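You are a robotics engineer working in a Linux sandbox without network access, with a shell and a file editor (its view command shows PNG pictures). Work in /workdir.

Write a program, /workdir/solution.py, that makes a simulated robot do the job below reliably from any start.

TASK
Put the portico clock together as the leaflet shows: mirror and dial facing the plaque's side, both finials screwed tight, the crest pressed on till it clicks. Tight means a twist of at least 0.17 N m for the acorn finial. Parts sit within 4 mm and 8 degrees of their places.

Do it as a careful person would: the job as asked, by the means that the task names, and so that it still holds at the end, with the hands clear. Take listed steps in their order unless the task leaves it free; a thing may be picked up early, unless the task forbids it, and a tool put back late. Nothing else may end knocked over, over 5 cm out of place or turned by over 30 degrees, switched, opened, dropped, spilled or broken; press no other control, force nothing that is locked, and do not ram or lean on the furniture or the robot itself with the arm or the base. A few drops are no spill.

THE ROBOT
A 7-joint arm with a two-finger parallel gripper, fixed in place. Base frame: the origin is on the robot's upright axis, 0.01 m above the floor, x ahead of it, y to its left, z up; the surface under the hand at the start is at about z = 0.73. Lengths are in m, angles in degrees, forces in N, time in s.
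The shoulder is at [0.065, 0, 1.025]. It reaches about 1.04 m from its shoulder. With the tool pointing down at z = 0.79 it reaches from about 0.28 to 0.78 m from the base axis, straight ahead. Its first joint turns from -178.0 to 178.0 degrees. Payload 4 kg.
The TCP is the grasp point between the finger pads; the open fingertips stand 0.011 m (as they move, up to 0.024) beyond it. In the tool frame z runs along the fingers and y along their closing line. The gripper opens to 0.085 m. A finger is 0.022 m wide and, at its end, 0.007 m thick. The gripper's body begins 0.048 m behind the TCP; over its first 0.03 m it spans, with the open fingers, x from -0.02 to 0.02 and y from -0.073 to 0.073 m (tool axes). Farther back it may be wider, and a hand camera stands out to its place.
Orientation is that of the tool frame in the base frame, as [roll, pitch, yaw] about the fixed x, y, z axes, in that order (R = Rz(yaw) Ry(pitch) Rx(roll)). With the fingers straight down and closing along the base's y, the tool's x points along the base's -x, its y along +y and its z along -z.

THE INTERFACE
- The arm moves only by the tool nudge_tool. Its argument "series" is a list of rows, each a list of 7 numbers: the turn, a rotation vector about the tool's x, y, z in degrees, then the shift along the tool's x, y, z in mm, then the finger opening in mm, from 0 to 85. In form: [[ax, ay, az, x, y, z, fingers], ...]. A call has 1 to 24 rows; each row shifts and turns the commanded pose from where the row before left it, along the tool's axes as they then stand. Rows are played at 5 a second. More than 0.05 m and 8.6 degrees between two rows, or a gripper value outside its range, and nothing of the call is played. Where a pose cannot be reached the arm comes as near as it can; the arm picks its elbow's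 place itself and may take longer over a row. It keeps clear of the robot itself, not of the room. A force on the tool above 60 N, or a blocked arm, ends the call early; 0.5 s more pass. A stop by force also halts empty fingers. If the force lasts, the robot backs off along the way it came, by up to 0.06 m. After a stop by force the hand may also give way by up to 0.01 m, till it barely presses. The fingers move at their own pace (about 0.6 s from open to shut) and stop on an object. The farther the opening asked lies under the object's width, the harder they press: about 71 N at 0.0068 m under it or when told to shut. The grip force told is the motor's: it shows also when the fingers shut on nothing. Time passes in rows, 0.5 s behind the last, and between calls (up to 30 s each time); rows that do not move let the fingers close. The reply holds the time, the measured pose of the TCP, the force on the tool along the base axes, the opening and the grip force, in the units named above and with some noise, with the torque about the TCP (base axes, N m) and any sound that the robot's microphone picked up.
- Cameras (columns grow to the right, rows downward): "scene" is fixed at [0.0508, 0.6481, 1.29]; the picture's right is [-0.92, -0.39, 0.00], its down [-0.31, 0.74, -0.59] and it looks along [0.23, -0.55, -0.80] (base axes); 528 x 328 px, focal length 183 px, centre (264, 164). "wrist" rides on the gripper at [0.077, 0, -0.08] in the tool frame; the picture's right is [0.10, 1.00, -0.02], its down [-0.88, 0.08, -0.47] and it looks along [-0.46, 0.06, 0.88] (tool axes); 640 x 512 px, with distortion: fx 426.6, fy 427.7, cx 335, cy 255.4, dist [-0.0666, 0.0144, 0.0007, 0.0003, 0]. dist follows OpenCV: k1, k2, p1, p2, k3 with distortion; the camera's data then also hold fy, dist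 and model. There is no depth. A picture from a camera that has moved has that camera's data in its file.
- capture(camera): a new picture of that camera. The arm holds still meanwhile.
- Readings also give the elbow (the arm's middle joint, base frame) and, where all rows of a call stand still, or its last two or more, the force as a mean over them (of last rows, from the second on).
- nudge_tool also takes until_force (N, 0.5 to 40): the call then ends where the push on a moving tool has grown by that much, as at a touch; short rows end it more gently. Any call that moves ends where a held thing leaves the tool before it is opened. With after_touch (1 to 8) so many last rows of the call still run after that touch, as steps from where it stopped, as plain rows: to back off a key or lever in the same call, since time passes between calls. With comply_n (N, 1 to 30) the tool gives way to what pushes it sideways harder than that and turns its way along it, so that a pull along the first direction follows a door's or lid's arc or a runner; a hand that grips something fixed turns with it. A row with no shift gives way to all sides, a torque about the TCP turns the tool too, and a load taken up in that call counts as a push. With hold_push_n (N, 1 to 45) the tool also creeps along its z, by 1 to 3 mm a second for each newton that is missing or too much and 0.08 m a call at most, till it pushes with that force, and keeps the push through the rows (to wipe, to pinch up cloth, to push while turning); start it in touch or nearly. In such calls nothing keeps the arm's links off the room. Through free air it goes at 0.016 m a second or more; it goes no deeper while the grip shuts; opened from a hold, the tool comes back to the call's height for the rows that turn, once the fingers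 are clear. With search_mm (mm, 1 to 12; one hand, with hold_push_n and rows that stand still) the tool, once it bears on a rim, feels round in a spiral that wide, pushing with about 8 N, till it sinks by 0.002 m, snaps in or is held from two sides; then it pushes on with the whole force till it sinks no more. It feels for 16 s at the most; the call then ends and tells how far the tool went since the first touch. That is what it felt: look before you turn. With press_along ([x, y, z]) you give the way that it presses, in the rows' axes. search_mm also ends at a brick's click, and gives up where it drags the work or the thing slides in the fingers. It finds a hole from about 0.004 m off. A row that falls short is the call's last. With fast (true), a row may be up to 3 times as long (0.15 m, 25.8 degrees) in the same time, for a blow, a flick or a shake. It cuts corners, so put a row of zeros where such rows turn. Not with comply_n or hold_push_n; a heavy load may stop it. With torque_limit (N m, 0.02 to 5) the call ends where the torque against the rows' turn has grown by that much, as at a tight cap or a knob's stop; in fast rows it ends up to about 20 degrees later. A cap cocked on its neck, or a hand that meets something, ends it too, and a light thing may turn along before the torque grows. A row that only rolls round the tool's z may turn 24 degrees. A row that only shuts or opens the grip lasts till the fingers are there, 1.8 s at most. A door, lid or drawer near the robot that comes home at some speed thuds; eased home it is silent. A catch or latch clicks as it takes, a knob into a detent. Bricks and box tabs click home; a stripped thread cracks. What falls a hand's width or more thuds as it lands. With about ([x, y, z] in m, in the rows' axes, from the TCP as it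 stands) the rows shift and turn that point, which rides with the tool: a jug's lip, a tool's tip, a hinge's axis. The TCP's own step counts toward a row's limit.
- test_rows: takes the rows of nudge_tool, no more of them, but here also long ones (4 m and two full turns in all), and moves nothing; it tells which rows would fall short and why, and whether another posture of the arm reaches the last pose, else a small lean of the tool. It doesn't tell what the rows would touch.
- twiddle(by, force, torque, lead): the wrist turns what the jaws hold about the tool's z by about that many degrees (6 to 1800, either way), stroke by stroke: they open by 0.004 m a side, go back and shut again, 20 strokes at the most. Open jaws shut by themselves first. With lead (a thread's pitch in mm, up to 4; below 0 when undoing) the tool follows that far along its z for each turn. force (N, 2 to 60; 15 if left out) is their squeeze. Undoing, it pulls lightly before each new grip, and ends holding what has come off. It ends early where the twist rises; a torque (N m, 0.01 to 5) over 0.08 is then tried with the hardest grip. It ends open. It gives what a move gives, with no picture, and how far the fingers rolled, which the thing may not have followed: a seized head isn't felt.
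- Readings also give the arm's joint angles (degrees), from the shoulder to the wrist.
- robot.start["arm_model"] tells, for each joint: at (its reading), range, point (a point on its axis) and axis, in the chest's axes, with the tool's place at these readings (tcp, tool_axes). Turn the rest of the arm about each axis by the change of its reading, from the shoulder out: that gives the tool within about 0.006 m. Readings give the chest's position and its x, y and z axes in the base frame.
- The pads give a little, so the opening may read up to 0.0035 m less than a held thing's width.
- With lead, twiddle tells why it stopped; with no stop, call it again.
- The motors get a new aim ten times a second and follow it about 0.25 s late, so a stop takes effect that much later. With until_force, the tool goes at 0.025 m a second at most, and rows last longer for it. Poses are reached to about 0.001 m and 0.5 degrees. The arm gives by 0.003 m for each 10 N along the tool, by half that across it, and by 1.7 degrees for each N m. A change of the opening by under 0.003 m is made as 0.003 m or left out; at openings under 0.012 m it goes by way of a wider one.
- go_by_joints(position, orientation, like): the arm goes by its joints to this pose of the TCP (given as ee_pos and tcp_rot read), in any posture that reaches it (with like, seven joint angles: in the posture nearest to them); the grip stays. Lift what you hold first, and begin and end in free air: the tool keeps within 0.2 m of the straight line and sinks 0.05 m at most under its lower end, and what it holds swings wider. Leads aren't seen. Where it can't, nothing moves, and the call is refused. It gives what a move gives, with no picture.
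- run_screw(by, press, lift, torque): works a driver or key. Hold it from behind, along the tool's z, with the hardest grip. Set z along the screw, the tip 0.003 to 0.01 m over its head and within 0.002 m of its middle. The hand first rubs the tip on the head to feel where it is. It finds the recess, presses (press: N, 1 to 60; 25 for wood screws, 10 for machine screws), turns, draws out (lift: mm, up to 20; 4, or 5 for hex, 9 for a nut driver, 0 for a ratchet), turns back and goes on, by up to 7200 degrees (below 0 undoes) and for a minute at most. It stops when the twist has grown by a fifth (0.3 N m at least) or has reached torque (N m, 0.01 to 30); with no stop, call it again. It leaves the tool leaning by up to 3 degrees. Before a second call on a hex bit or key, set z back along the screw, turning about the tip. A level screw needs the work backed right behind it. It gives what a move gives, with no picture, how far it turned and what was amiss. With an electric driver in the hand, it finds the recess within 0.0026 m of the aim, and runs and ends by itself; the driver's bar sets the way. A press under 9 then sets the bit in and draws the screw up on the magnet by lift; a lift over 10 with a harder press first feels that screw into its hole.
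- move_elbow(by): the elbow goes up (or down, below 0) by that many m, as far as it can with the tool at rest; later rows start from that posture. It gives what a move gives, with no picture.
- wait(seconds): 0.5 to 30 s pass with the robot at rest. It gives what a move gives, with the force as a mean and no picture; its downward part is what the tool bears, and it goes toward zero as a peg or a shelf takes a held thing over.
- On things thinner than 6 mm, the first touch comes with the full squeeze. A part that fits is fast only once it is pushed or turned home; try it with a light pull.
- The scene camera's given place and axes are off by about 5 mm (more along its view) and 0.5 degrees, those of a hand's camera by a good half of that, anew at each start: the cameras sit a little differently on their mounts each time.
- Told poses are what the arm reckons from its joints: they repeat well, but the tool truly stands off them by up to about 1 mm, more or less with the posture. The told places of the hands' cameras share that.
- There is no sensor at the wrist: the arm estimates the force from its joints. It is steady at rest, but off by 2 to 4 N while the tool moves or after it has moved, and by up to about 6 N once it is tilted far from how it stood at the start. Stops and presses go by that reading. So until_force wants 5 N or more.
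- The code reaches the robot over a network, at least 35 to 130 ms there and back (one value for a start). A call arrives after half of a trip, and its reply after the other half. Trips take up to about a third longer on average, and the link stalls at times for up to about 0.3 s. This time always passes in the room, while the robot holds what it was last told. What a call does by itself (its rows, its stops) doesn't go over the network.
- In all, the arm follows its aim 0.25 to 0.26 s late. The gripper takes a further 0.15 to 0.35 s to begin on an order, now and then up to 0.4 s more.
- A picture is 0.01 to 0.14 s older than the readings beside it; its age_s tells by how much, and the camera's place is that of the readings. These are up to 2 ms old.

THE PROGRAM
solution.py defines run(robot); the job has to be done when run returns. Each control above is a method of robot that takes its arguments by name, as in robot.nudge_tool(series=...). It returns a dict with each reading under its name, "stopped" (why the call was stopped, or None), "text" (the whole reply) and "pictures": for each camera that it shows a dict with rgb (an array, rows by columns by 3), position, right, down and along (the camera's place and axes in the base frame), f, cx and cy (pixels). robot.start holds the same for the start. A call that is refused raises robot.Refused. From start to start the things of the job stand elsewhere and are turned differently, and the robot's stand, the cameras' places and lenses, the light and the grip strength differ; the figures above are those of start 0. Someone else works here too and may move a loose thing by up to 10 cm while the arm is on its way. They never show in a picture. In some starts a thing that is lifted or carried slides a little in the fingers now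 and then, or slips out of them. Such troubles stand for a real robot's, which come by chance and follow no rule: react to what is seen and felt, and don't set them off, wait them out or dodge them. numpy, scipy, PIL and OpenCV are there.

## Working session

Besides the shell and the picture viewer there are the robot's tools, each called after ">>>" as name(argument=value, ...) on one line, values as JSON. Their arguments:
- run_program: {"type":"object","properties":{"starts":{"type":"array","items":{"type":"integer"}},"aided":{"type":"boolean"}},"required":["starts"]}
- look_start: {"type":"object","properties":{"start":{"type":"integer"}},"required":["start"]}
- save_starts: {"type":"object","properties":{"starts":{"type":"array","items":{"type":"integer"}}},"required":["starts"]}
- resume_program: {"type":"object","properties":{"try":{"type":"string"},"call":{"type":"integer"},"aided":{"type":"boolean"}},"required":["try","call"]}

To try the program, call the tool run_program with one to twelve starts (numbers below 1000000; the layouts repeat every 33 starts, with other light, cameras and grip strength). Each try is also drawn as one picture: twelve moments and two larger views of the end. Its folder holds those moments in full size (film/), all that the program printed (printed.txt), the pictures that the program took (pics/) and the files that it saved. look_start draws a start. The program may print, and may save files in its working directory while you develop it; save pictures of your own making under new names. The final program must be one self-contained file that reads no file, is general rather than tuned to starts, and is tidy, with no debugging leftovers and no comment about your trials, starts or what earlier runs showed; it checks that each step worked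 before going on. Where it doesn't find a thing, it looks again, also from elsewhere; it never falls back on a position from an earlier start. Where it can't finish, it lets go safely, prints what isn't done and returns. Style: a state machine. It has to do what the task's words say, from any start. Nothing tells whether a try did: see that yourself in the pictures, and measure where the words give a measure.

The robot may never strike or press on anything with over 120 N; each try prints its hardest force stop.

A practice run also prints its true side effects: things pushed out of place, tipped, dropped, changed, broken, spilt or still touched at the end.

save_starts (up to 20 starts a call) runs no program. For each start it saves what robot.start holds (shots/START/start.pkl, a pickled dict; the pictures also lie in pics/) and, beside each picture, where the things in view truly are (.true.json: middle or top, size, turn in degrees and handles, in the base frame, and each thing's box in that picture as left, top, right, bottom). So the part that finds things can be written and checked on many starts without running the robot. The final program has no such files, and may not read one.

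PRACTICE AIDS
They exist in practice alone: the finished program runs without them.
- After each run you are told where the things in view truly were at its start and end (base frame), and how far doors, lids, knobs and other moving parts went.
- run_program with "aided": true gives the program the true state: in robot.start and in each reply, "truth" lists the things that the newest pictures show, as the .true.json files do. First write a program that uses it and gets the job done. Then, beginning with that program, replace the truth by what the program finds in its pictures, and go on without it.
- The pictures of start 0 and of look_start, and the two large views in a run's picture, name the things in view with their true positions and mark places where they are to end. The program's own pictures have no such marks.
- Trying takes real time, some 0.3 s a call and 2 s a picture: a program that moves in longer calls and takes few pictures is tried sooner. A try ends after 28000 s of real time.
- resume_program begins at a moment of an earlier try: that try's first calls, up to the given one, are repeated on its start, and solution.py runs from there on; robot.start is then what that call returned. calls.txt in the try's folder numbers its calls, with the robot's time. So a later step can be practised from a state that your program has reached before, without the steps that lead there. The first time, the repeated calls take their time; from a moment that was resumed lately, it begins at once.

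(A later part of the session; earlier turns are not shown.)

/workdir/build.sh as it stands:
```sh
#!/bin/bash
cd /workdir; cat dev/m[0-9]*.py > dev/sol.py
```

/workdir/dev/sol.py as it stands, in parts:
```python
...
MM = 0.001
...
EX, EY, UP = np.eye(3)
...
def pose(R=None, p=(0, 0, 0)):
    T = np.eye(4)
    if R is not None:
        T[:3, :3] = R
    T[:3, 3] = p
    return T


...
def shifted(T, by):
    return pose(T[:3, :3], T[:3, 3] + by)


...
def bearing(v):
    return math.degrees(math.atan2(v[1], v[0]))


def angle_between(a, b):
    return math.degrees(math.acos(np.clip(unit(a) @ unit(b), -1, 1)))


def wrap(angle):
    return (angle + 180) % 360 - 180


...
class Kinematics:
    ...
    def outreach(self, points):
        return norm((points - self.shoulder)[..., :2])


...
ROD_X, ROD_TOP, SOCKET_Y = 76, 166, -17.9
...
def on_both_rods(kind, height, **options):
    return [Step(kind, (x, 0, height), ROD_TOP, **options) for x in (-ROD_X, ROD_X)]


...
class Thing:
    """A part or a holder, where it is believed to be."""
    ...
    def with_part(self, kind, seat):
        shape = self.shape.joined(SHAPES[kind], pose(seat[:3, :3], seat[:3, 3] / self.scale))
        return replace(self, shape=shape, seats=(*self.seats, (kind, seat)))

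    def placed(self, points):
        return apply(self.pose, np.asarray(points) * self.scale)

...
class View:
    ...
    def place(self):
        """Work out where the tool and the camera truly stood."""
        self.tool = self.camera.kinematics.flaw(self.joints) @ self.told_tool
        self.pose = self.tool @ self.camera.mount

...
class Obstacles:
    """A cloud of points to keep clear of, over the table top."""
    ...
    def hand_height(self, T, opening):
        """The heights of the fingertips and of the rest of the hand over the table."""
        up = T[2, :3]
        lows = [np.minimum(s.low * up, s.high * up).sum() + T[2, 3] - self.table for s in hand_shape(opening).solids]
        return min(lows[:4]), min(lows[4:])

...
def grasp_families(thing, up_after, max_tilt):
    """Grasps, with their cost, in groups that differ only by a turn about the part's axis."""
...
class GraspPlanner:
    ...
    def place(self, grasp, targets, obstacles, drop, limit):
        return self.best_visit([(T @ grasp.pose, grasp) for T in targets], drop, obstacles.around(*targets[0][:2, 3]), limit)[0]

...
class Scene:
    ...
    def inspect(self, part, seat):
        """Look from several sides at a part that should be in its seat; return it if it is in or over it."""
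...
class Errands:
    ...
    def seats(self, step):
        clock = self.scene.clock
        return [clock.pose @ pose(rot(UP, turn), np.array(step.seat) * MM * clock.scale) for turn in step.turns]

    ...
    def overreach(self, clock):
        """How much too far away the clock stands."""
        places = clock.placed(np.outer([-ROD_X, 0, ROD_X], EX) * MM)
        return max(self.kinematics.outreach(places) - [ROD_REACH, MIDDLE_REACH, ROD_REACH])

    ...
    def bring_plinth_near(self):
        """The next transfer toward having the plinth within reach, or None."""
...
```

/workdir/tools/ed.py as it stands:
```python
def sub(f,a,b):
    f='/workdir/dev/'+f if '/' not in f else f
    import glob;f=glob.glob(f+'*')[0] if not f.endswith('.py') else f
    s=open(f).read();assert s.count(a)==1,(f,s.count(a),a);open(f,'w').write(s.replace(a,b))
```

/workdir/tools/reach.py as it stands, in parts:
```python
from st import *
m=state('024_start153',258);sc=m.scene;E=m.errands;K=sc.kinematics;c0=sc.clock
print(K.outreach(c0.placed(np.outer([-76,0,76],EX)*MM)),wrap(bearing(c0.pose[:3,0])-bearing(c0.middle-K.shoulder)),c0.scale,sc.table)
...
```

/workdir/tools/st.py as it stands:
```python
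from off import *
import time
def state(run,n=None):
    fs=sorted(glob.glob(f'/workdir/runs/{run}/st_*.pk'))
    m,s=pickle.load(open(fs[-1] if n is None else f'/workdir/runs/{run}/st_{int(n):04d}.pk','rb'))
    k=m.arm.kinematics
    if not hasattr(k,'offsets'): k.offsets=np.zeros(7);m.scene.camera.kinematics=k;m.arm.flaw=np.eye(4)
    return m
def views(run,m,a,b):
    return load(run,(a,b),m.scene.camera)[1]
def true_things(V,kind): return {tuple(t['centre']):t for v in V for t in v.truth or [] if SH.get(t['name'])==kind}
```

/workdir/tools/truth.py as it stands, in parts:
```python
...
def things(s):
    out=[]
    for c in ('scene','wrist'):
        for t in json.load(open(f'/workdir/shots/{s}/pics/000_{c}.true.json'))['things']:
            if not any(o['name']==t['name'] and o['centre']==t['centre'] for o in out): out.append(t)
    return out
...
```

```bash
cd /workdir; cat dev/m64*.py dev/m70*.py
```

```text
# ------------------------------------------------------------------------------------------------
# Deciding what to move next
# ------------------------------------------------------------------------------------------------
# How far from the shoulder the rods and the plinth's middle may stand for all steps to be in reach.
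ROD_REACH, MIDDLE_REACH = 0.66, 0.645
EASY_REACH = 0.53
LATE = ("finial", "drum", "crest")  # taken when the clock already stands tall
MAX_TILT = {"finial": 1, "crest": 46}
# How costly a visit may be: a comfortable one, and one that is taken for want of a better.
LIMITS = (3.5, 12)


class Errands:
    """Plans transfers: onto the clock, to a spot for a new grasp, or out of the way."""

    def __init__(self, scene):
        self.scene, self.kinematics, self.planner = scene, scene.kinematics, GraspPlanner(scene.router)
        self.berth = None

    def next_transfer(self, steps):
        """The next transfer toward one of the steps, which take the same kind of part; or None."""
        scene, fallback = self.scene, None
        if not scene.clock.seats and self.overreach(scene.clock) > 0:
            return self.bring_plinth_near()
        self.berth = None
        for part in scene.parts:
            transfer = self.next_for(part, steps) if part.kind == steps[0].kind else None
            if transfer and transfer.step:
                return transfer
            fallback = fallback or transfer
        return fallback

    def adjusted(self, transfer, T, grasp_pose):
        """The transfer ending at a new tool pose, after the part has slipped or the clock has shifted."""
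        grasp = Grasp(grasp_pose, transfer.grasp.width)
        place = self.planner.place(grasp, [T @ inv(grasp_pose)], self.scene.obstacles(), transfer.depth + HOVER, LIMITS[1])
        if place is None:
            raise Trouble("the hand has no room at the part's place as it holds it now")
        return replace(transfer, grasp=grasp, place=place)

    def next_for(self, thing, steps):
        """The next transfer on a part's way to one of the steps, or None."""
        steps = sorted(steps, key=lambda step: norm(self.seats(step)[0][:3, 3] - thing.middle))
        for limit, step in itertools.product(LIMITS, steps):
            upright = thing.at(np.eye(4))
            access = functools.partial(self.access, upright, step, limit=limit)
            if access(self.scene.obstacles(thing)):
                transfer = self.unblocked(thing, functools.partial(self.toward, thing, step, limit=limit))
            else:
                transfer = self.unblocked(thing, access)
            if transfer:
                return transfer
        return None

    def unblocked(self, thing, plan, waiting=()):
        """What `plan` finds among the obstacles, or else a transfer that takes a part out of its way."""
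        scene, waiting = self.scene, (*waiting, thing)
        transfer = plan(scene.obstacles(thing))
        movable = [other for other in scene.parts if other not in waiting]
        while not transfer and movable and len(waiting) < 3:
            wish = plan(scene.obstacles(thing, *movable))
            if not wish:
                break
            blocker = min(movable, key=functools.partial(self.room_beside, wish))
            if self.room_beside(wish, blocker) >= Obstacles.FAR:
                break
            transfer = self.away(blocker, waiting)
            movable.remove(blocker)
        return transfer

    def room_beside(self, transfer, other):
        obstacles = Obstacles(other.cloud, 0)
        return min(min(*obstacles.hand_room(T, visit.opening), obstacles.arm_room(T, *self.kinematics.forward(visit.posture)[1:]))
                   for visit in (transfer.pick, transfer.place) if visit for T in (visit.pose, visit.standoff))

    def seats(self, step):
        clock = self.scene.clock
        return [clock.pose @ pose(rot(UP, turn), np.array(step.seat) * MM * clock.scale) for turn in step.turns]

    def access(self, thing, step, obstacles, limit):
        """The second half of a transfer: some way to put the part in its place."""
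        for cost, (grasp, *_) in grasp_families(thing, (0, 0, 1), MAX_TILT.get(thing.kind, 92)):
            place = self.planner.place(grasp, self.seats(step), obstacles, step.depth * thing.scale + HOVER, limit)
            if place and min(obstacles.hand_height(shifted(grasp.pose, obstacles.table * UP), grasp.width)) > MM:
                return Transfer(thing, grasp, None, place, cost)
        return None

    def toward(self, thing, step, obstacles, limit, regrasps=2):
        """The first transfer of the shortest chain that takes the part to its place."""
        direct = self.planner.transfer(thing, self.seats(step), obstacles, step.depth * thing.scale + HOVER,
                                       limit, MAX_TILT.get(thing.kind, 92))
        if direct:
            return replace(direct, step=step, depth=step.depth * thing.scale)
        for further, up, spot in itertools.product(range(regrasps), self.rests(thing), self.spots(thing) if regrasps else ()):
            first = self.set_down(thing, up, spot, obstacles, limit)
            if first and self.toward(thing.at(first.target).rested(up, spot[2]), step, obstacles, limit, further):
                return first
        return None

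    @staticmethod
    def rests(thing):
        """The ways up to set a part down: those nearer to upright, but not on a peg, and last the present one."""
        spins = {"bridge": (0, 180), "mirror": (0,), "drum": (0,)}.get(thing.kind, range(0, 360, 90))
        if thing.kind in ROUND and abs(thing.up[2]) < 0.9:
            spins = [bearing(thing.up) - 90]
        ups = {tuple((rot(UP, spin) @ up).round(6)) for up in RESTS[thing.kind] for spin in spins
               if up[2] < 0.99 or thing.kind not in ("urn", "crest")}
        present = min(ups, key=lambda up: angle_between(up, thing.up))
        nearer = [up for up in ups if angle_between(up, UP) < angle_between(present, UP) - 30]
        return [*sorted(nearer, key=lambda up: -up[2]), present]

    def spots(self, thing, shunned=()):
        """A few free places on the table within easy reach, the best first."""
        scene = self.scene
        breadth = min(thing.radius, 0.05)
        floor = scene.surroundings.floor(scene.everything)
        cells = scene.surroundings.centres((floor > breadth + 0.02)[None])
        taken = [scene.obstacles(thing).sparse] + [berth.cloud for berth in self.sweep(self.berth)]
        room = cKDTree(np.concatenate(taken)[:, :2]).query(cells[:, :2])[0] - breadth
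        costs = 0.08 / room.clip(0.001, 0.14) + (abs(self.kinematics.outreach(cells) - EASY_REACH) / 0.13) ** 4
        costs += norm(cells - thing.middle) + 0.02 / floor[floor > breadth + 0.02]
        for other in shunned:
            costs += 20 * (other.radius + 0.15 - norm((cells - other.middle)[:, :2])).clip(0)
        spots = []
        for i in np.argsort(costs):
            if room[i] > 0.015 and len(spots) < 4 and all(norm(cells[i] - spot) > 0.08 for spot in spots):
                spots.append(cells[i])
        return [tuple(spot) for spot in spots]

    @functools.lru_cache(64)
    def set_down(self, thing, up, spot, obstacles, limit):
        """A transfer to a spot on the table; a lying part will point roughly at the robot.

        The hand can tip a part by little more than a right angle there: the part drops the rest of the way."""
        short = np.clip(angle_between(up, thing.up) - 90, 0, 12)
        resting = thing.at(pose(turning(rot(np.cross(up, thing.up), short) @ up, UP)))
        centred = shifted(resting.pose, -np.r_[resting.middle[:2], resting.bottom])
        inward = bearing(self.kinematics.shoulder - spot) - bearing(resting.pose[:3, 2])
        turns = range(-75, 76, 15) if abs(up[2]) < 0.99 else range(0, 360, 15)
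        targets = [pose(rot(UP, inward + turn), spot) @ centred for turn in turns]
        targets = [T for T in targets if obstacles.load_room(thing.at(T).cloud) > 10 * MM]
        return self.planner.transfer(thing, targets, obstacles, HOVER, limit) if targets else None

    def away(self, thing, waiting):
        """A transfer that takes a part away from the clock and from the parts that wait for room."""
        def plan(obstacles):
            options = itertools.product(LIMITS, self.spots(thing, (self.scene.clock, *waiting)))
            return next(filter(None, (self.set_down(thing, self.rests(thing)[-1], spot, obstacles, limit)
                                      for limit, spot in options)), None)

        return self.unblocked(thing, plan, waiting)

    def shove(self, kind):
        """A push on a part that can't be gripped where it lies, or else on the clock beside it; or None."""
        scene = self.scene
        plans = (self.unblocked(pushed, functools.partial(self.push_apart, part, pushed))
                 for part in scene.parts if part.kind == kind for pushed in (part, scene.clock))
        return next(filter(None, plans), None)

    def push_apart(self, part, pushed, obstacles):
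        """The push that leaves the part the least hemmed in, if there is one that helps."""
        scene, obstacles = self.scene, obstacles.around(*pushed.middle[:2], 0.22 + pushed.radius)
        walls = thinned_cloud(obstacles.points if pushed is part else pushed.cloud, 5 * MM) - part.bottom * UP
        walls, footprint = walls[walls[:, 2] > 4 * MM], cKDTree(part.cloud[:, :2])
        body, floor = thinned_cloud(pushed.cloud, 3 * MM) + 4 * MM * UP, scene.surroundings.floor(scene.everything)
        least = min(0.7 * obstacles.load_room(body), 3 * MM)

        def awkwardness(shift):
            moved = pushed.moved(pose(None, shift))
            apart = footprint.query((walls - shift if pushed is part else walls + shift)[:, :2])[0]
            far = abs(self.kinematics.outreach(moved.middle) - EASY_REACH) / 0.18
            barred = floor[scene.surroundings.index(moved.middle)[1:]] < 0.04 or (pushed is not part and self.overreach(moved) > 0)
            return ((walls[:, 2].clip(max=0.12) + 0.03) / (apart + 0.01)).max(initial=0) + far ** 3 + 9 * barred * shift.any()

        shifts = [length * heading(direction) for length in (0.03, 0.06, 0.1) for direction in range(0, 360, 10)]
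        for shift in sorted(shifts, key=awkwardness):
            if awkwardness(shift) > awkwardness(0 * shift) - 0.4:
                break
            free = all(obstacles.load_room(body + by) > least for by in np.linspace(shift, 0, 12))
            transfer = free and self.planner.push(pushed, shift, obstacles, LIMITS[1])
            if transfer:
                return transfer
        return None

    def overreach(self, clock):
        """How much too far away the clock stands."""
        places = clock.placed(np.outer([-ROD_X, 0, ROD_X], EX) * MM)
        return max(self.kinematics.outreach(places) - [ROD_REACH, MIDDLE_REACH, ROD_REACH])

    def sweep(self, berth):
        clock = self.scene.clock
        return [] if berth is None else [clock.at(blend(clock.pose, berth, t)) for t in (0.33, 0.67, 1)]

    def in_the_way(self, berth):
        """The things that the plinth would come close to on its way to a berth."""
        def apart(clock, thing):
            return norm((abs(clock.local(thing.core[::5]))[:, :2] - clock.shape.solids[0].high[:2]).clip(0)).min()

        def needed(thing):
            return min((40 if thing.kind in LATE else 12) * MM, 0.9 * apart(self.scene.clock, thing))

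        return [thing for thing in self.scene.things if norm(thing.middle - berth[:3, 3]) < 0.25 + thing.radius
                and min(apart(clock, thing) for clock in self.sweep(berth)) <= needed(thing)]

    def berths(self):
        """Places within reach to slide the plinth to, those with the least ado first."""
        scene, clock, options = self.scene, self.scene.clock, []
        steps = np.arange(-0.16, 0.161, 0.01)
        for x, y, turn in itertools.product(steps, steps, (0, -9, 9, -18, 18, -27, 27)):
            berth = pose(rot(UP, turn) @ clock.pose[:3, :3], clock.pose[:3, 3] + [x, y, 0])
            if -0.03 < self.overreach(clock.at(berth)) < -6 * MM:
                options.append((math.hypot(x, y) / 0.03 + abs(turn) / 60, berth))
        floor, clear = scene.surroundings.floor(scene.everything), []
        for cost, berth in sorted(options, key=lambda option: option[0])[:150]:
            hit = self.in_the_way(berth)
            under = scene.surroundings.area(clock.at(berth).placed(clock.shape.hull))
            if np.mean(floor[under] > 0) > 0.98 and all(thing in scene.parts for thing in hit):
                clear.append((cost + len(hit), berth))
        return [berth for _, berth in sorted(clear, key=lambda option: option[0])]

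    def slide(self, obstacles):
        """A transfer that draws the plinth to its berth by the urn's socket."""
        clock, best = self.scene.clock, None
        socket_place = pose(None, np.array([0, SOCKET_Y, 0]) * MM * clock.scale)
        own = clock.cloud[norm((clock.cloud - (clock.pose @ socket_place)[:3, 3])[:, :2]) > 25 * MM]
        for cost, (grasp,) in grasp_families(clock, (0, 0, 1), 35):
            grasp = Grasp(socket_place @ grasp.pose, grasp.width)
            pick = self.planner.place(grasp, [clock.pose], obstacles.plus(own), 0, LIMITS[1])
            place = pick and self.planner.place(
                grasp, [self.berth], obstacles.plus(apply(self.berth @ inv(clock.pose), own)), 0, LIMITS[1])
            if place and self.scene.router.line(pick.pose, place.pose, pick.posture):
                transfer = Transfer(clock, grasp, pick, place, cost + pick.cost + place.cost)
                best = transfer if best is None or transfer.cost < best.cost else best
            if best and cost > best.cost - 0.5:
                break
        return best

    def bring_plinth_near(self):
        """The next transfer toward having the plinth within reach, or None."""
        for self.berth in [self.berth] * (self.berth is not None) + self.berths()[:12:3]:
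            blockers = self.in_the_way(self.berth)
            transfer = self.away(blockers[0], ()) if blockers else self.unblocked(self.scene.clock, self.slide)
            if transfer:
                return transfer
        return None


# ------------------------------------------------------------------------------------------------
# The state machine
# ------------------------------------------------------------------------------------------------
SQUEEZE = 12 * MM
THREAD_LEAD = 1.25
SEATING_TORQUE = 0.07
STEADYING_PUSH = 20  # keeps the clock from turning along with a finial
TIGHT, TIGHTENING = 0.25, 0.32  # N m: the least twist to accept, and the twist to go for
PRESS_FORCES = (25, 35, 45)
MAX_SURVEYS, MAX_RUNS = 5, 6
MAX_ROUNDS, MAX_TROUBLES = 30, 12  # for one step of the leaflet


class State(enum.Enum):
    SURVEY = enum.auto()
    CHOOSE = enum.auto()
    PICK = enum.auto()
    SLIDE = enum.auto()
    SHOVE = enum.auto()
< truncated lines 267-309 >
...       return State.RECOVER if self.troubles <= MAX_TROUBLES else State.FINISH

    @property
    def step(self):
        return self.transfer.step

    def goal(self, height):
        """The tool's pose that has the held part at a height over its target."""
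        target = self.scene.clock.pose @ self.seat if self.step else self.transfer.target
        return shifted(target @ inv(self.scene.load.held.pose), height * UP)

    @property
    def height(self):
        return (self.arm.pose - self.goal(0))[2, 3]

    @property
    def aside(self):
        return norm(((self.arm.pose - self.goal(0)) @ self.scene.load.held.pose)[:2, 3])

    def steer(self, height, step, force):
        """Go to a height over the target, unless a touch comes first."""
        return self.arm.follow([self.arm.corrected(self.goal(height))], step=step, until_force=force)

    def sink(self, height, step, force):
        """Go straight down to a height over the target, unless a touch comes first."""
        return self.height < height or self.arm.follow(
            [shifted(self.arm.aim, (height - self.height) * UP)], step=step, until_force=force)

    def withdraw(self, visit):
        self.arm.set_fingers(visit.opening)
        self.arm.follow([shifted(self.arm.aim, (visit.standoff - visit.pose)[:3, 3])], step=15 * MM)

    def survey(self):
        self.surveys += 1
        self.located = []
        if self.surveys > MAX_SURVEYS:
            return State.FINISH
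        self.scene.survey(shift=(self.surveys - 1) * 0.4 % 1)
        log("missing", self.scene.missing, "holders", len(self.scene.things) - len(self.scene.parts))  #DEV
        return State.CHOOSE

    def choose(self):
        """Plan the next transfer; plan it again after a close look at the part that it takes."""
        scene = self.scene
        self.rounds += 1
        if not self.todo or self.rounds > MAX_ROUNDS:
            return State.FINISH
        steps = [step for step in self.todo if step.kind == self.todo[0].kind]
        self.transfer = self.errands.next_transfer(steps)
        tr = self.transfer  #DEV
        log("PLAN", steps[0].kind, tr and (tr.thing.kind, bool(self.step), round(tr.thing.tilt), round(tr.grasp.width / MM), np.round([tr.cost, angle_between(tr.pick.pose[:3, 2], -UP), angle_between(tr.place.pose[:3, 2], -UP), tr.pick.cost, tr.place.cost], 1).tolist()))  #DEV
        if self.transfer and self.transfer.thing in (scene.clock, *self.located):
            return State.PICK
        wanted = [self.transfer.thing] if self.transfer else [
            part for part in scene.parts if part.kind == steps[0].kind and part not in self.located]
        if not wanted:
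            self.transfer = self.errands.shove(steps[0].kind)
            return State.SHOVE if self.transfer else State.SURVEY
        self.located.append(scene.locate(wanted[0]))
        compare(self.located[-1])  #DEV
        return State.CHOOSE

    def pick(self):
        scene, arm, transfer = self.scene, self.arm, self.transfer
        visit, grasp, others = transfer.pick, transfer.grasp, scene.others(transfer.thing)
        self.located, self.retries, self.runs = [], 0, 0
        self.bottomed = self.engaged = self.fastened = False
        self.seat = inv(scene.clock.pose) @ transfer.target
        arm.opening = visit.opening
        scene.travel(visit.standoff, visit.posture)
        thing, support = refit(transfer.thing, scene.snap(), others, 2 * MM, 0.05)
        log("standoff", ((thing.middle - transfer.thing.middle) / MM).round(1), round(support, 2))  #DEV
        if support < 0.3 or norm(thing.middle - transfer.thing.middle) > 3 * MM:
            raise Trouble(f"the {thing.kind} isn't where it was seen")
        goal = thing.pose @ grasp.pose
        if arm.follow([blend(goal, visit.standoff, 0.15)], step=5 * MM, until_force=10):
            if not arm.follow([arm.corrected(goal)], step=2 * MM, until_force=8):
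                arm.follow([goal], step=2 * MM, until_force=8)
        if gap(arm.pose, goal)[0] > 3 * MM:
            self.withdraw(visit)
            raise Obstruction(f"the fingers met something on their way to the {thing.kind}")
        arm.set_fingers(grasp.width - SQUEEZE)
        load = Load(thing, grasp, scene.snap(), others)
        log("grip", round(grasp.width / MM, 1), round(arm.width / MM, 1), arm.reply["grasp_force"], show(inv(goal) @ arm.pose), round(load.support, 2))  #DEV
        compare(load.held.moved(arm.pose))  #DEV
        if not arm.holding or abs(arm.width - grasp.width + MM) > 3.5 * MM or load.support < 0.3:
            self.withdraw(visit)
            raise Trouble(f"the fingers didn't close on the {thing.kind} as planned")
        if transfer.thing is scene.clock:
            return State.SLIDE
        scene.remove(transfer.thing)
        scene.load = load
        if self.step and self.step.kind in FASTENINGS and self.aside < 3 * MM and self.height > -5 * MM:
            return FASTENINGS[self.step.kind]
        return State.LIFT

    def slide(self):
        arm, scene, start = self.arm, self.scene, self.arm.pose
        scene.clock_lost = True
        try:
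            arm.move([self.transfer.target @ inv(scene.clock.pose) @ arm.aim], step=5 * MM, until_force=25)
        finally:
            moved = arm.pose @ inv(start) @ scene.clock.pose
            scene.clock = scene.clock.at(pose(rot(UP, bearing(moved[:3, 0])), (*moved[:2, 3], scene.table)))
            self.withdraw(self.transfer.place)
        return State.FIND_CLOCK

    def shove(self):
        arm, scene, transfer = self.arm, self.scene, self.transfer
        self.located, arm.opening = [], transfer.pick.opening
        scene.travel(transfer.pick.standoff, transfer.pick.posture)
        pushed = arm.follow([transfer.pick.pose, transfer.place.pose], step=4 * MM, until_force=10)
        self.withdraw(transfer.pick)
        scene.clock_lost = transfer.thing is scene.clock
        if not pushed:
            raise Obstruction(f"the fingers met something while they pushed the {transfer.thing.kind}")
        if scene.clock_lost:
            scene.clock = scene.clock.at(transfer.target)
            return State.FIND_CLOCK
        scene.remove(transfer.thing)
        scene.things.insert(0, transfer.thing.at(transfer.target))
        return State.CHOOSE

    def find_clock(self):
        self.scene.find_clock(self.scene.look(self.scene.clock, 3, WIDE_LOOK))
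        compare(self.scene.clock)  #DEV
        return State.CARRY if self.scene.load else State.CHOOSE

    def lift(self):
        """Raise the part till it is off any rod and out of any socket."""
        obstacles, part = self.scene.obstacles(), self.scene.load.held.moved(self.arm.pose)
        rise = next((rise for rise in np.arange(0 if self.retries else LIFT, 0.17, 10 * MM)
                     if obstacles.load_room(part.cloud + (rise - 5 * MM) * UP) > 3 * MM), LIFT)
        self.arm.move([shifted(self.arm.aim, rise * UP)], step=5 * MM, until_force=20)
        return State.FIND_CLOCK if self.step and self.retries == 2 else State.CARRY

    def carry(self):
        """Bring the part over its target, and see there how it sits in the fingers and where the clock is."""
        scene, hover = self.scene, self.goal(self.transfer.depth + HOVER)
        scene.travel(hover, scene.router.continued(hover, self.transfer.place.posture))
        view = scene.snap()
        compare(scene.load.held.moved(self.arm.pose))  #DEV
        if not self.arm.holding:
            raise Trouble("the part is no longer in the fingers")
        if not self.step:
            return State.SET_DOWN
        if scene.load.support < 0.25:
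            raise Trouble("the part has moved in the fingers")
        if not scene.track_clock([view]) and self.retries < 2:
            raise Trouble("the clock isn't where it stood")
        compare(scene.clock)  #DEV
        distance, angle = gap(self.goal(0), self.transfer.place.pose)
        if distance > 4 * MM or angle > 3:
            self.transfer = self.errands.adjusted(self.transfer, self.goal(0), inv(scene.load.held.pose))
        return State.INSERT

    def set_down(self):
        if self.steer(5 * MM, 2 * MM, 8):
            self.sink(-6 * MM, MM, 5)
        elif self.height > 10 * MM:
            self.arm.push_down(8, search_mm=4)
        log("seated at", round(self.height / MM, 1))  #DEV
        return State.RELEASE

    def insert(self):
        """Lower the part onto its rod or into its socket, feeling for the hole where it meets a rim."""
        kind, depth = self.step.kind, self.transfer.depth
        entered = all(self.steer(depth + height * MM, step * MM, force)
                      for height, step, force in ((8, 2, 8), (4, 2, 8), (-6, 1, 6)))
        log("entered" if entered else "BLOCKED at", round((self.height - depth) / MM, 1), "aside", round(self.aside / MM, 1))  #DEV
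        if kind == "finial" and not entered and self.height < depth + 3 * MM:
            return State.SCREW
        if self.height > depth - 3 * MM:
            self.arm.push_down(8, search_mm=4)
            log("found at", show(inv(self.goal(depth)) @ self.arm.pose))  #DEV
        if kind == "finial" or self.aside > 7.5 * MM or self.height > depth + 3 * MM:
            raise Trouble(f"the {kind} didn't find its rod or socket")
        free = self.sink(4 * MM, 5 * MM if depth > 30 * MM else 2 * MM, 10) and self.sink(-6 * MM, MM, 6)
        for feeling in ({}, {"search_mm": 2}):
            if self.height > 2.5 * MM and kind not in FASTENINGS:
                log("STUCK at", round(self.height / MM, 1))  #DEV
                self.arm.push_down(12, rows=8, **feeling)
        log("seated at", round(self.height / MM, 1))  #DEV
        if free or self.height > depth - 3 * MM or (self.height > 20 * MM and self.retries < 2):
            raise Trouble(f"the {kind} didn't come to its seat")
        return FASTENINGS.get(kind, State.RELEASE)

    def screw(self):
        """Run the finial down its thread till it meets the bridge."""
        self.engaged = True
        while self.height > -4 * MM and self.runs < MAX_RUNS:
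            self.runs += 1
            seated = self.arm.run_down(SEATING_TORQUE, THREAD_LEAD)
            log("screwed to", round(self.height / MM, 1), seated)  #DEV
            if seated:
                return State.TIGHTEN
        return State.RELEASE

    def tighten(self):
        """Turn the seated finial on by small steps till the wrist feels the twist."""
        arm, twists, twist = self.arm, [], 0
        back = 85 * (arm.joints[6] < arm.kinematics.low[6] + 80)
        start = shifted(arm.aim, (1.5 * MM - self.height) * UP)
        arm.move([start @ pose(rot(UP, turn)) for turn in (-back - 8, -back)])
        idle = [arm.moment]
        arm.set_fingers(self.transfer.grasp.width - SQUEEZE)
        idle.append(arm.moment)
        push = min(STEADYING_PUSH, arm.grip_force / 3)
        arm.push_down(push, rows=4)
        idle.append(arm.moment)
        yaws(self)  #DEV
        while twist < TIGHTENING and len(twists) < 15 and self.height > -2.5 * MM:
            arm.move([arm.aim @ pose(rot(UP, turn)) for turn in (1.5, 3, 4.5)], hold_push_n=push)
            twists.append(arm.moment - np.mean(idle))
            twist = sum(sorted(twists)[-3:]) / 3
            yaws(self)  #DEV
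        self.fastened = twist >= TIGHT
        log("twists", np.round(idle, 2), np.round(twists, 2), self.fastened)  #DEV
        arm.push_down(2, rows=4)
        return State.RELEASE if self.fastened else State.SCREW

    def press(self):
        arm, self.engaged = self.arm, True
        for force in PRESS_FORCES:
            if not arm.clicked:
                arm.push_down(force, rows=15)
                log("pressed to", round(self.height / MM, 1), arm.clicked)  #DEV
        if not arm.clicked:
            self.sink(self.height - 4 * MM, MM / 2, 10)
        self.fastened = arm.clicked
        arm.push_down(2, rows=12)
        log("eased to", round(self.height / MM, 1), arm.clicked)  #DEV
        return State.RELEASE

    def release(self):
        scene = self.scene
        self.bottomed = abs(self.height) < 2.5 * MM and self.aside < 3 * MM
        scene.things.insert(0, scene.load.held.moved(self.goal(0)))
        scene.load = None
        self.withdraw(self.transfer.place)
        return State.CHECK if self.step else State.CHOOSE

    def check(self):
        """Count the step as done only if the part is seen in its seat."""
        scene, kind = self.scene, self.step.kind
        part = scene.things[0]
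        if not (self.bottomed and scene.glimpse(part, self.seat)):
            part = scene.inspect(part, self.seat)
            self.located.append(part)
            if part is None or not sits(part, scene.clock.pose @ self.seat):
                raise Trouble(f"the {kind} doesn't sit in its place")
        if kind in FASTENINGS and not self.fastened:
            self.located.append(part)
            raise Trouble(f"the {kind} isn't fast yet")
        compare(part.at(scene.clock.pose @ self.seat))  #DEV
        scene.things.remove(part)
        scene.clock = scene.clock.with_part(kind, self.seat)
        self.todo.remove(self.step)
        self.rounds = self.troubles = 0
        return State.CHOOSE

    def recover(self):
        """Go on after a trouble: try again, then put the part back, and at last let go of it."""
        scene, arm = self.scene, self.arm
        if not scene.load:
            scene.back_away()
            if scene.clock is None or self.troubles % 5 == 0:
                return State.SURVEY
            return State.FIND_CLOCK if scene.clock_lost else State.CHOOSE
        arm.set_fingers(arm.opening)
        self.retries += 1
        if self.engaged or (not arm.holding and self.step and self.aside < 6 * MM):
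            return State.RELEASE
        if not arm.holding or self.retries > 6:
            return State.LET_GO
        if self.retries == 4:
            self.transfer = self.transfer.undone()
        return State.LIFT

    def let_go(self):
        """Leave the part where it is or has fallen, and look for it."""
        scene = self.scene
        part = scene.load.held.moved(self.arm.pose)
        self.empty_hand()
        scene.missing.append(part.kind)
        scene.after_fall(part)
        return State.CHOOSE

    def empty_hand(self):
        arm = self.arm
        if arm.holding:
            arm.follow([shifted(arm.aim, (self.scene.table - arm.aim[2, 3]) * UP)], step=4 * MM, until_force=7)
            arm.set_fingers(arm.width + 10 * MM)
        self.scene.load = None
        self.scene.back_away()

    def finish(self):
        with contextlib.suppress(Trouble):
            self.empty_hand()
        if self.todo:
            print("Not done:", ", ".join(step.kind for step in self.todo))
        else:
            print("The clock is put together.")
        return State.DONE


def run(robot):
    assembly, state = Assembly(robot), State.SURVEY
    while state is not State.DONE:
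        state = assembly.advance(state)
```

```bash
cd /workdir; cat dev/m22*.py; sed -n '/^def finger_reach/,$p' dev/m20*.py
```

```text
def hole(radius, at):
    return Turned("dark", [(radius, 0), (0, 0)], at)


def socket(paint, radius, bottom, top, x=0, y=0):
    return Turned(paint, [(radius, bottom), (radius, top), (4.3, top)], (x, y, 0))


# Every part stands on its origin, and its front faces -y. One common scale is measured at the start.
ROD_X, ROD_TOP, SOCKET_Y = 76, 166, -17.9
FORWARD = rot(EX, 90)
SHAPES = {
    "plinth": Shape(
        Block("dark", 107.2, 46.2, (5.7, 11.2)), Block("dark", 103.5, 43, (11.2, 31)),
        Block("brass", 43.5, (15, 27.4), (31, 45.8)), Block("dark", 40.4, (18.1, 24.3), (45.8, 45.8)),
        Block("brass", 30, (-43.8, -43), (13, 27.5)), socket("brass", 10.3, 31, 43.8, y=SOCKET_Y),
        *[Turned("brass", [(3.9, 31), (3.9, 164.5), (3, ROD_TOP), (0, ROD_TOP)], (x, 0, 0))
          for x in (-ROD_X, ROD_X)]),
    "mirror": Shape(Block("brown", 40, 3, (0, 108)), Block("glass", 36, (-3.1, -3.1), (16, 104))),
    "urn": Shape(
        Turned("brass", [(0, 0), (3.9, 0), (3.9, 10.5), (9, 10.5), (9, 13.5), (4.2, 18.6)]),
        Turned("blue", [(4.2, 18.6), (11.6, 27), (13.3, 35), (13.2, 41), (7, 49.4)]),
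        Turned("brass", [(7, 49.4), (1, 57.5)])),
    "base": Shape(Turned("brass", [(5.5, 0), (18, 0), (18, 9), (15.5, 10.6), (15.5, 12), (13.5, 13.6),
                                   (13.5, 16), (5.5, 16)])),
    "column": Shape(Turned("pale", [(4.6, 0), (11.1, 0), (12, 1.5), (12, 78.5), (11.1, 80), (4.6, 80)])),
    "capital": Shape(Turned("brass", [(4.6, 0), (12.3, 0), (12.3, 5), (14.8, 5), (14.8, 7.5)]),
                     Block("brass", 16.4, 16.4, (7.5, 16)), hole(4.6, (0, 0, 16))),
    "bridge": Shape(
        Block("dark", 98, 27.7, (0, 13)), hole(4.7, (ROD_X, 0, 13)), hole(4.7, (-ROD_X, 0, 13)),
        Block("brass", 90, (27.7, 28.1), (3.8, 9.5)), Block("brass", 90, (-28.1, -27.7), (3.8, 9.5)),
        Block("brass", 16.4, 12.3, (13, 27)), Block("dark", 9.6, 5.8, (27, 27))),
    "finial": Shape(Turned("brass", [(4.6, 0), (11.7, 0), (11.7, 13.2), (6.2, 15), (6.2, 17.8), (9.6, 20.8),
                                     (8.9, 27), (5.6, 32), (0.5, 36)])),
    "drum": Shape(
        Block("brass", 9, 4.9, (0, 13.4)), Block("brass", 15.8, 11.8, (13.4, 22.5)),
        Turned("brass", [(0, -17.4), (37.5, -17.4), (37.5, 17.4), (33.1, 17.4)], (0, 0, 57), FORWARD),
        Turned("pale", [(33.1, 17.5), (0, 17.5)], (0, 0, 57), FORWARD), socket("brass", 9.2, 94, 107)),
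    "crest": Shape(Turned("pale", [(0, 0), (3.8, 0), (3.8, 10.4), (9.5, 10.4), (9.5, 13.5), (5, 13.5), (5, 16.4),
                                     (10, 21), (11.4, 27), (9.5, 34), (5.4, 40), (0.5, 44.3)])),
    "mirror holder": Shape(
        Block("wood", 100, 35, (0, 15)), Block("wood", (-85.6, 3.6), 8.3, (15, 35)),
        Block("dark", (-81.2, -0.8), 3.2, (35, 35)), socket("wood", 10.6, 15, 27, x=65)),
    "movement holder": Shape(
        Block("wood", 100, 40, (0, 15)), Block("wood", (21.5, 59), 14.6, (15, 29)),
        Block("dark", (30.5, 50), 5.4, (29, 29)), socket("wood", 10.6, 15, 27, x=-65)),
    "bridge rest": Shape(Block("wood", 65, 24.8, (0, 4.4)), Block("wood", (49, 61), 24.8, (4.4, 14)),
                         Block("wood", (-61, -49), 24.8, (4.4, 14))),
}
HOLDERS = ("mirror holder", "movement holder", "bridge rest")
ROUND = ("urn", "base", "column", "finial", "crest")


def tipped(*backward, sideways=()):
    return [rot(EX, angle)[2] for angle in backward] + [rot(EY, side * angle)[2] for angle in sideways for side in (1, -1)]


# The directions in a part that can point up when it has come to rest, the likeliest first.
RESTS = {"urn": tipped(0, 80, 99), "base": tipped(0, 180, 90, 122), "column": tipped(0, 90),
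         "capital": tipped(0, 180, 90, 61), "bridge": tipped(0, 90, 140, 180), "finial": tipped(102, 0),
         "crest": tipped(83, 91, 0),
         "drum": tipped(0, 90, -90, sideways=(58, 90, 120)), "mirror": tipped(0, 90, -90, sideways=(90,))}


@dataclass(frozen=True)
class Step:
    """A part's place on the plinth (mm), and the height at which it meets its rod or socket."""

    kind: str
    seat: tuple
    mouth: float
    turns: tuple = tuple(range(0, 360, 15))

    @property
    def depth(self):
        return (self.mouth - self.seat[2]) * MM


def on_both_rods(kind, height, **options):
    return [Step(kind, (x, 0, height), ROD_TOP, **options) for x in (-ROD_X, ROD_X)]


LEAFLET = (
    [Step("urn", (0, SOCKET_Y, 33.3), 43.8)],
    [Step("mirror", (0, 21.2, 31), 45.8, (0,))],
    on_both_rods("base", 31),
    on_both_rods("column", 47),
    on_both_rods("capital", 127, turns=(0, 90, 180, 270)),
    [Step("bridge", (0, 0, 143), ROD_TOP, (0, 180))],
    on_both_rods("finial", 156),
    [Step("drum", (0, 0, 156.6), 170, (0,))],
    [Step("crest", (0, 0, 253.8), 263.9)],
)


@dataclass(eq=False)
class Thing:
    """A part or a holder, where it is believed to be."""

    kind: str
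    pose: np.ndarray
    scale: float
    shape: Shape = None
    seats: tuple = ()  # the kinds and relative poses of the parts that are mounted on it

    def __post_init__(self):
        self.shape = self.shape or SHAPES[self.kind]

    @property
    def middle(self):
        return self.placed(self.shape.middle)

    @property
    def radius(self):
        return self.shape.radius * self.scale

    @property
    def cloud(self):
        return self.placed(self.shape.cloud)

    @property
    def bottom(self):
        return self.placed(self.shape.hull)[:, 2].min()

    @property
    def core(self):
        points, normals, _ = self.shape.skin
        return self.placed(points - 2 * MM * normals)

    @property
    def tilt(self):
        return angle_between(self.up, UP)

    @property
    def up(self):
        """The direction in the thing that points up."""
        return self.pose[2, :3]

    @property
    def mounted(self):
        return [Thing(kind, self.pose @ seat, self.scale) for kind, seat in self.seats]

    def at(self, T):
        return replace(self, pose=T)

    def moved(self, T):
        return self.at(T @ self.pose)

    def rested(self, up, level):
        """The thing tipped about its middle till `up` points up, and put on a level."""
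        tipped_over = self.moved(pose(turning(self.pose[:3, :3] @ up, UP), self.middle) @ pose(None, -self.middle))
        return tipped_over.moved(pose(None, (level - tipped_over.bottom) * UP))

    def with_part(self, kind, seat):
        shape = self.shape.joined(SHAPES[kind], pose(seat[:3, :3], seat[:3, 3] / self.scale))
        return replace(self, shape=shape, seats=(*self.seats, (kind, seat)))

    def placed(self, points):
        return apply(self.pose, np.asarray(points) * self.scale)

    def local(self, points):
        return apply(inv(self.pose), points) / self.scale

    def distance(self, points):
        return self.shape.distance(self.local(points)) * self.scale

    def hides(self, points, eye):
        near = norm(np.cross(unit(points - eye), self.middle - eye)) < self.radius
        if near.any():
            near[near] = self.shape.hides(self.local(points[near]), self.local(eye))
        return near


def finger_reach(opening):
    """How far the fingertips stand beyond the TCP; they swing forward as they close."""
    return math.sqrt((57.5 * MM) ** 2 - (opening / 2 - 5.5 * MM) ** 2) - 33 * MM


@functools.lru_cache(64)
def hand_shape(opening):
    inner, tip = opening / 2 / MM, finger_reach(opening) / MM
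    fingers = [Block("hand", half, sorted((side * inner, side * (inner + thick))), span)
               for half, thick, span in ((11, 7.5, (tip - 39, tip)), (11, 16, (tip - 39, tip - 14)),
                                         (20, 32, (-60, tip - 39)))
               for side in (1, -1)]
    body = [(20, 73, (-95, -48)), (38, 43, (-172, -66)), ((-61, -35), 19, (-120, -75))]
    cameras = [((30, 106), 22, (-135, -68)), ((30, 91), 49, (-172, -132))]
    return Shape(*fingers, *[Block("hand", *ranges) for ranges in body + cameras])
```

```bash
cd /workdir/tools; cat > reach3.py <<'E'
from st import *
m=state('024_start153',258);sc=m.scene;E=m.errands;K=sc.kinematics;c0=sc.clock
steps=[s for g in LEAFLET for s in g]
fine=int(sys.argv[3])
def test(ang,r,scale,table,limit=12):
    sc.table=table
    c=Thing('plinth',pose(rot(UP,ang),(0,0,table)),scale)
    for d in np.arange(.4,.8,.002):
        k=c.at(shifted(c.pose,[d,0,0]));o=K.outreach(k.placed(np.outer([-76,0,76],EX)*MM))
        if max(o-[r,r-.015,r])>0: break
    sc.clock=k;out=[]
    for s in steps[:2]: sc.clock=sc.clock.with_part(s.kind,inv(sc.clock.pose)@E.seats(s)[0])
    s=max(steps[2:4],key=lambda s:K.outreach(E.seats(s)[0][:3,3]))
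    s=replace(s,turns=tuple(range(0,360,fine)))
    ob=Obstacles(sc.clock.cloud,table);th=Thing('base',np.eye(4),scale);best=None
    for cost,(g,*_) in grasp_families(th,(0,0,1),92):
        tl=angle_between(g.pose[:3,2],-UP)
        if tl<34 or min(ob.hand_height(shifted(g.pose,table*UP),g.width))<=MM: continue
        p=E.planner.place(g,E.seats(s),ob,s.depth*scale+HOVER,best[0] if best else limit)
        if p: best=(p.cost,round(tl*np.sign(g.pose[2,0])),round(wrap(bearing(-p.pose[:3,2])-bearing(E.seats(s)[0][:3,3]-k.pose[:3,3]))))
    return '%.1f/%d/%d'%best if best else '-'
for a in (0,7,15,25,40,60,120,140,155,165,173):
    print(a,[test(a,r,float(sys.argv[1]),float(sys.argv[2])) for r in (.66,.645,.63,.615,.6,.55)],flush=True)
E
(timeout 550 python reach3.py .92 .73 15 > /tmp/a.txt &  timeout 550 python reach3.py .92 .73 5 > /tmp/b.txt; wait); cat /tmp/a.txt /tmp/b.txt
```

```text
0 ['2.4/-40/-90', '2.2/-40/-90', '2.2/-40/-90', '2.2/-40/-90', '2.2/-40/-90', '2.2/-40/-90']
7 ['-', '2.5/-40/-90', '2.2/-40/-90', '2.1/-40/-90', '2.1/-40/-90', '2.1/-40/-90']
15 ['-', '-', '3.1/-40/-90', '2.3/-40/-90', '2.2/-40/-90', '2.1/-40/-90']
25 ['-', '5.5/45/60', '4.8/45/60', '4.4/45/60', '3.0/-40/-90', '2.1/-40/-90']
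40 ['4.3/50/60', '3.8/-40/45', '3.3/-40/45', '3.1/-40/45', '3.0/-40/45', '2.4/55/45']
60 ['2.7/55/45', '2.6/55/45', '2.5/55/45', '2.4/55/45', '2.4/55/45', '2.4/55/45']
120 ['2.7/55/-45', '2.6/55/-45', '2.5/55/-45', '2.4/55/-45', '2.4/55/-45', '2.4/55/-45']
140 ['4.3/50/-60', '3.8/-40/-45', '3.3/-40/-45', '3.1/-40/-45', '3.0/-40/-45', '2.4/55/-45']
155 ['-', '5.5/45/-60', '4.8/45/-60', '4.4/45/-60', '4.3/50/-60', '2.3/-40/90']
165 ['-', '-', '3.3/-40/90', '2.6/-40/90', '2.4/-40/90', '2.3/-40/90']
173 ['-', '2.8/-40/90', '2.5/-40/90', '2.4/-40/90', '2.4/-40/90', '2.3/55/90']
0 ['2.4/-40/-90', '2.2/-40/-90', '2.2/-40/-90', '2.2/-40/-90', '2.2/-40/-90', '2.2/-40/-90']
7 ['3.9/45/-95', '2.5/-40/-90', '2.2/-40/-90', '2.1/-40/-90', '2.1/-40/-90', '2.1/-40/-90']
15 ['5.0/-40/-100', '4.3/-40/-95', '3.1/-40/-90', '2.3/-40/-90', '2.2/-40/-90', '2.1/-40/-90']
25 ['5.9/50/65', '5.1/50/65', '4.6/-40/55', '3.9/-40/55', '3.0/-40/-90', '2.1/-40/-90']
40 ['3.9/-40/55', '3.7/-40/50', '3.3/-40/45', '3.1/-40/45', '3.0/-40/45', '2.4/55/45']
60 ['2.7/55/45', '2.6/55/45', '2.5/55/45', '2.4/55/45', '2.4/55/45', '2.4/55/45']
120 ['2.7/55/-45', '2.6/55/-45', '2.5/55/-45', '2.4/55/-45', '2.4/55/-45', '2.4/55/-45']
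140 ['3.9/-40/-55', '3.7/-40/-50', '3.3/-40/-45', '3.1/-40/-45', '3.0/-40/-45', '2.4/55/-45']
155 ['5.9/50/-65', '5.1/50/-65', '4.6/-40/-55', '3.9/-40/-55', '3.8/-40/-55', '2.3/-40/90']
165 ['5.0/-40/100', '4.3/-40/95', '3.3/-40/90', '2.6/-40/90', '2.4/-40/90', '2.3/-40/90']
173 ['3.9/45/95', '2.8/-40/90', '2.5/-40/90', '2.4/-40/90', '2.4/-40/90', '2.3/55/90']
```

```bash
cd /workdir/tools; cat truth.py; cat > lay.py <<'E'
from st import *
from truth import things
for s in range(40):
    th=things(s)
    p=[t for t in (th.values() if isinstance(th,dict) else th) if 'plinth' in t['name']][0]
    if s==0: print(p)
E
python lay.py; sed -n '/def true_things/,/^def /p' st.py
```

```text
import json,sys,pickle
def things(s):
    out=[]
    for c in ('scene','wrist'):
        for t in json.load(open(f'/workdir/shots/{s}/pics/000_{c}.true.json'))['things']:
            if not any(o['name']==t['name'] and o['centre']==t['centre'] for o in out): out.append(t)
    return out
if __name__=='__main__':
    for s in sys.argv[1:]:
        d=pickle.load(open(f'/workdir/shots/{s}/start.pkl','rb'))
        print('==',s,d['ee_pos'],d['tcp_rot'],d['pictures']['scene']['position'],d['pictures']['scene']['f'],d['pictures']['scene']['rgb'].shape,d['pictures']['wrist']['f'],d['pictures']['wrist']['rgb'].shape)
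        for t in things(s): print('  ',{k:v for k,v in t.items() if k!='box'}.values().__repr__()[12:])
{'name': 'clock plinth', 'centre': [0.515, 0.468, 0.816], 'size': [0.221, 0.096, 0.17], 'yaw': 76.0, 'tilt': 0, 'foot_top_z': [0.73, 0.901], 'box': [109, 132, 196, 210]}
def true_things(V,kind): return {tuple(t['centre']):t for v in V for t in v.truth or [] if SH.get(t['name'])==kind}
```

```bash
cd /workdir/tools; cat > lay.py <<'E'
from st import *
from truth import things
m=state('024_start153',258);sc=m.scene;E=m.errands;K=sc.kinematics
import inspect; print(inspect.getsource(K.outreach))
for s in range(33):
    th=things(s)
    p=[t for t in th if 'plinth' in t['name']]
    if not p: print(s,'none'); continue
    p=p[0];c=Thing('plinth',pose(rot(UP,p['yaw']),(*p['centre'][:2],.73)),p['size'][0]/.2144)
    w=max(min(K.outreach(c.placed(np.array([[sx*76,-200,0],[sx*(76+140),140,0]])*MM))) for sx in (1,-1))
    print(s,round(wrap(p['yaw']-bearing(c.middle-K.shoulder))),round(E.overreach(c)*1000),round((w-.69)*1000))
E
python lay.py
```

```text
    def outreach(self, points):
        return norm((points - self.shoulder)[..., :2])

0 30 62 118
1 -56 -57 -216
2 -173 101 72
3 -4 -40 -54
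4 -85 -29 -265
5 174 37 53
6 129 62 56
7 -80 -54 -263
8 -164 54 1
9 -67 -31 -231
10 72 -131 -192
11 -158 -60 -124
12 -94 -159 -390
13 109 -48 -112
14 -104 -90 -295
15 -3 4 -8
16 -98 -100 -313
17 93 45 -87
18 -111 -56 -243
19 -32 51 -53
20 -83 -129 -343
21 -179 31 25
22 28 10 69
23 -68 -73 -260
24 161 -19 33
25 -12 -19 -57
26 -132 -51 -191
27 -113 -50 -244
28 82 -110 -203
29 82 -47 -149
30 74 0 -79
31 -108 -132 -326
32 -87 33 -197
```

```bash
cd /workdir/tools; cat > /tmp/e.py <<'E'
from ed import sub
sub('m64','''# How far from the shoulder the rods and the plinth's middle may stand for all steps to be in reach.
ROD_REACH, MIDDLE_REACH = 0.66, 0.645
''','''# How far from the shoulder the rods, the plinth's middle and the wrist may be for all steps to be in reach.
ROD_REACH, MIDDLE_REACH, WRIST_REACH = 0.66, 0.645, 0.7
# The hand has to lean to lower a base past urn and mirror, which puts the wrist at one of these places (mm).
WRIST_PLACES = np.array([(ROD_X, -200, 0), (ROD_X + 140, 140, 0)])
''')
sub('m64','''        places = clock.placed(np.outer([-ROD_X, 0, ROD_X], EX) * MM)
        return max(self.kinematics.outreach(places) - [ROD_REACH, MIDDLE_REACH, ROD_REACH])
''','''        def outreach(places):
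            return self.kinematics.outreach(clock.placed(places * MM))

        wrist = max(outreach(WRIST_PLACES * [side, 1, 1]).min() for side in (1, -1))
        return max(wrist - WRIST_REACH, *outreach(np.outer([-ROD_X, 0, ROD_X], EX)) - [ROD_REACH, MIDDLE_REACH, ROD_REACH])
''')
sub('m64','''        scene, fallback = self.scene, None
        if not scene.clock.seats and self.overreach(scene.clock) > 0:
            return self.bring_plinth_near()
        self.berth = None
''','''        scene = self.scene
        transfer = not scene.clock.seats and self.overreach(scene.clock) > 0 and self.bring_plinth_near()
        if transfer:
            return transfer
        self.berth = fallback = None
''')
sub('m22','''on_both_rods("base", 31),''','''on_both_rods("base", 31, turns=tuple(range(0, 360, 5))),''')
E
python /tmp/e.py 2>&1 | tail -3 || true; PYTHONPATH=. python /tmp/e.py; cd ..; ./build.sh; grep -n "WRIST_REACH" dev/sol.py; sed -n 14,62p dev/m70*.py; cat dev/devrun.py
```

```text
  File "/tmp/e.py", line 1, in <module>
    from ed import sub
ModuleNotFoundError: No module named 'ed'
1964:ROD_REACH, MIDDLE_REACH, WRIST_REACH = 0.66, 0.645, 0.7
2153:        return max(wrist - WRIST_REACH, *outreach(np.outer([-ROD_X, 0, ROD_X], EX)) - [ROD_REACH, MIDDLE_REACH, ROD_REACH])
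class State(enum.Enum):
    SURVEY = enum.auto()
    CHOOSE = enum.auto()
    PICK = enum.auto()
    SLIDE = enum.auto()
    SHOVE = enum.auto()
    FIND_CLOCK = enum.auto()
    LIFT = enum.auto()
    CARRY = enum.auto()
    SET_DOWN = enum.auto()
    INSERT = enum.auto()
    SCREW = enum.auto()
    TIGHTEN = enum.auto()
    PRESS = enum.auto()
    RELEASE = enum.auto()
    CHECK = enum.auto()
    RECOVER = enum.auto()
    LET_GO = enum.auto()
    FINISH = enum.auto()
    DONE = enum.auto()


FASTENINGS = {"finial": State.SCREW, "crest": State.PRESS}


class Assembly:
    """Each state has a method of its name, which returns the next state or raises Trouble."""

    def __init__(self, robot):
        self.todo = [step for group in LEAFLET for step in group]
        self.arm = Arm(robot)
        self.scene = Scene(self.arm, [step.kind for step in self.todo])
        self.errands = Errands(self.scene)
        self.transfer = None  # the one under way
        self.seat = None  # its target, relative to the clock
        self.bottomed = self.engaged = self.fastened = False  # what was felt at that seat
        self.located = []  # the parts seen from close by since the hand last touched anything
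        self.surveys = self.rounds = self.troubles = self.retries = self.runs = 0

    def advance(self, state):
        try:
            return getattr(self, state.name.lower())()
        except Trouble as trouble:
            print(f"{state.name}: {trouble}")
            log("TROUBLE", state.name, trouble)  #DEV
            self.troubles += 1
            if isinstance(trouble, Obstruction) and state in (State.PICK, State.SHOVE, State.CARRY):
                self.errands.planner.shunned.append((self.transfer.place if self.scene.load else self.transfer.pick).pose)
            return State.RECOVER if self.troubles <= MAX_TROUBLES else State.FINISH
from sol import *
import resource,devlog,pickle,os,traceback,time,sol
from devlog import *
def save(m,state,n):
    r,rep=m.arm.robot,m.arm.reply;m.arm.robot=None;m.arm.reply={k:v for k,v in rep.items() if k not in('pictures','truth')}
    pickle.dump((m,state.name),open(f'st_{n:04d}.pk','wb'));m.arm.robot=r
def run(robot):
    cv2.setNumThreads(1)
    try:
        import signal
        def alarm(*a): raise RuntimeError('dev alarm')
        signal.signal(signal.SIGALRM,alarm);signal.alarm(LIMIT+300)
    except Exception as e: log('no alarm',e)
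    DROPS=os.path.exists('/workdir/DROPS') and open('/workdir/DROPS').read().split();dropped=[];rng=np.random.default_rng()
    robot=Logged(robot);ROBOT[0]=robot
    sol.print=lambda *a:log('PRINT',*a) if not str(a[0]).split(':')[0].isupper() else None
    if robot.start['time_s']>0:
        name,n,*rest=open('/workdir/resume.txt').read().split();robot.n=int(n)
        m,state=pickle.load(open(f'/workdir/runs/{name}/st_{int(n):04d}.pk','rb'));m.arm.robot=robot;robot.last=m.arm.reply;state=State[state]
        if rest:
            exec(open(rest[0]).read(),{**globals(),'m':m,'arm':m.arm,'scene':m.scene,'robot':robot});return
    else: m,state=Assembly(robot),State.SURVEY
    try:
        for _ in range(600):
            if state is State.DONE or time.time()-T0>LIMIT: break
            robot.drop=None
            if DROPS and state is State.CARRY and len(dropped)<int(DROPS[1]) and m.transfer.thing.kind not in dropped and rng.uniform()<float(DROPS[0])*(1+(m.transfer.thing.kind in('urn','mirror','bridge','drum','crest'))):
                try: n=int(norm((m.arm.pose-m.goal(0))[:3,3])/.028)+8
                except Exception: n=10
                robot.drop=int(rng.integers(0,n));dropped.append(m.transfer.thing.kind)
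            save(m,state,robot.n);log(f'== {state.name} @{robot.n} cpu{time.process_time():.0f} rss{resource.getrusage(0).ru_maxrss//1024}');state=m.advance(state)
        if robot.truth: robot.r.capture and final(robot.r.capture(camera='scene')['truth'])
    except Exception: log(traceback.format_exc());print(traceback.format_exc()[-300:])
    log('END',len(m.todo),'left; calls',robot.n,'sim',robot.last['time_s'],'real',round(time.time()-T0),'cpu',round(time.process_time()),'rss',resource.getrusage(0).ru_maxrss//1024)
    print(len(m.todo),'left')
```

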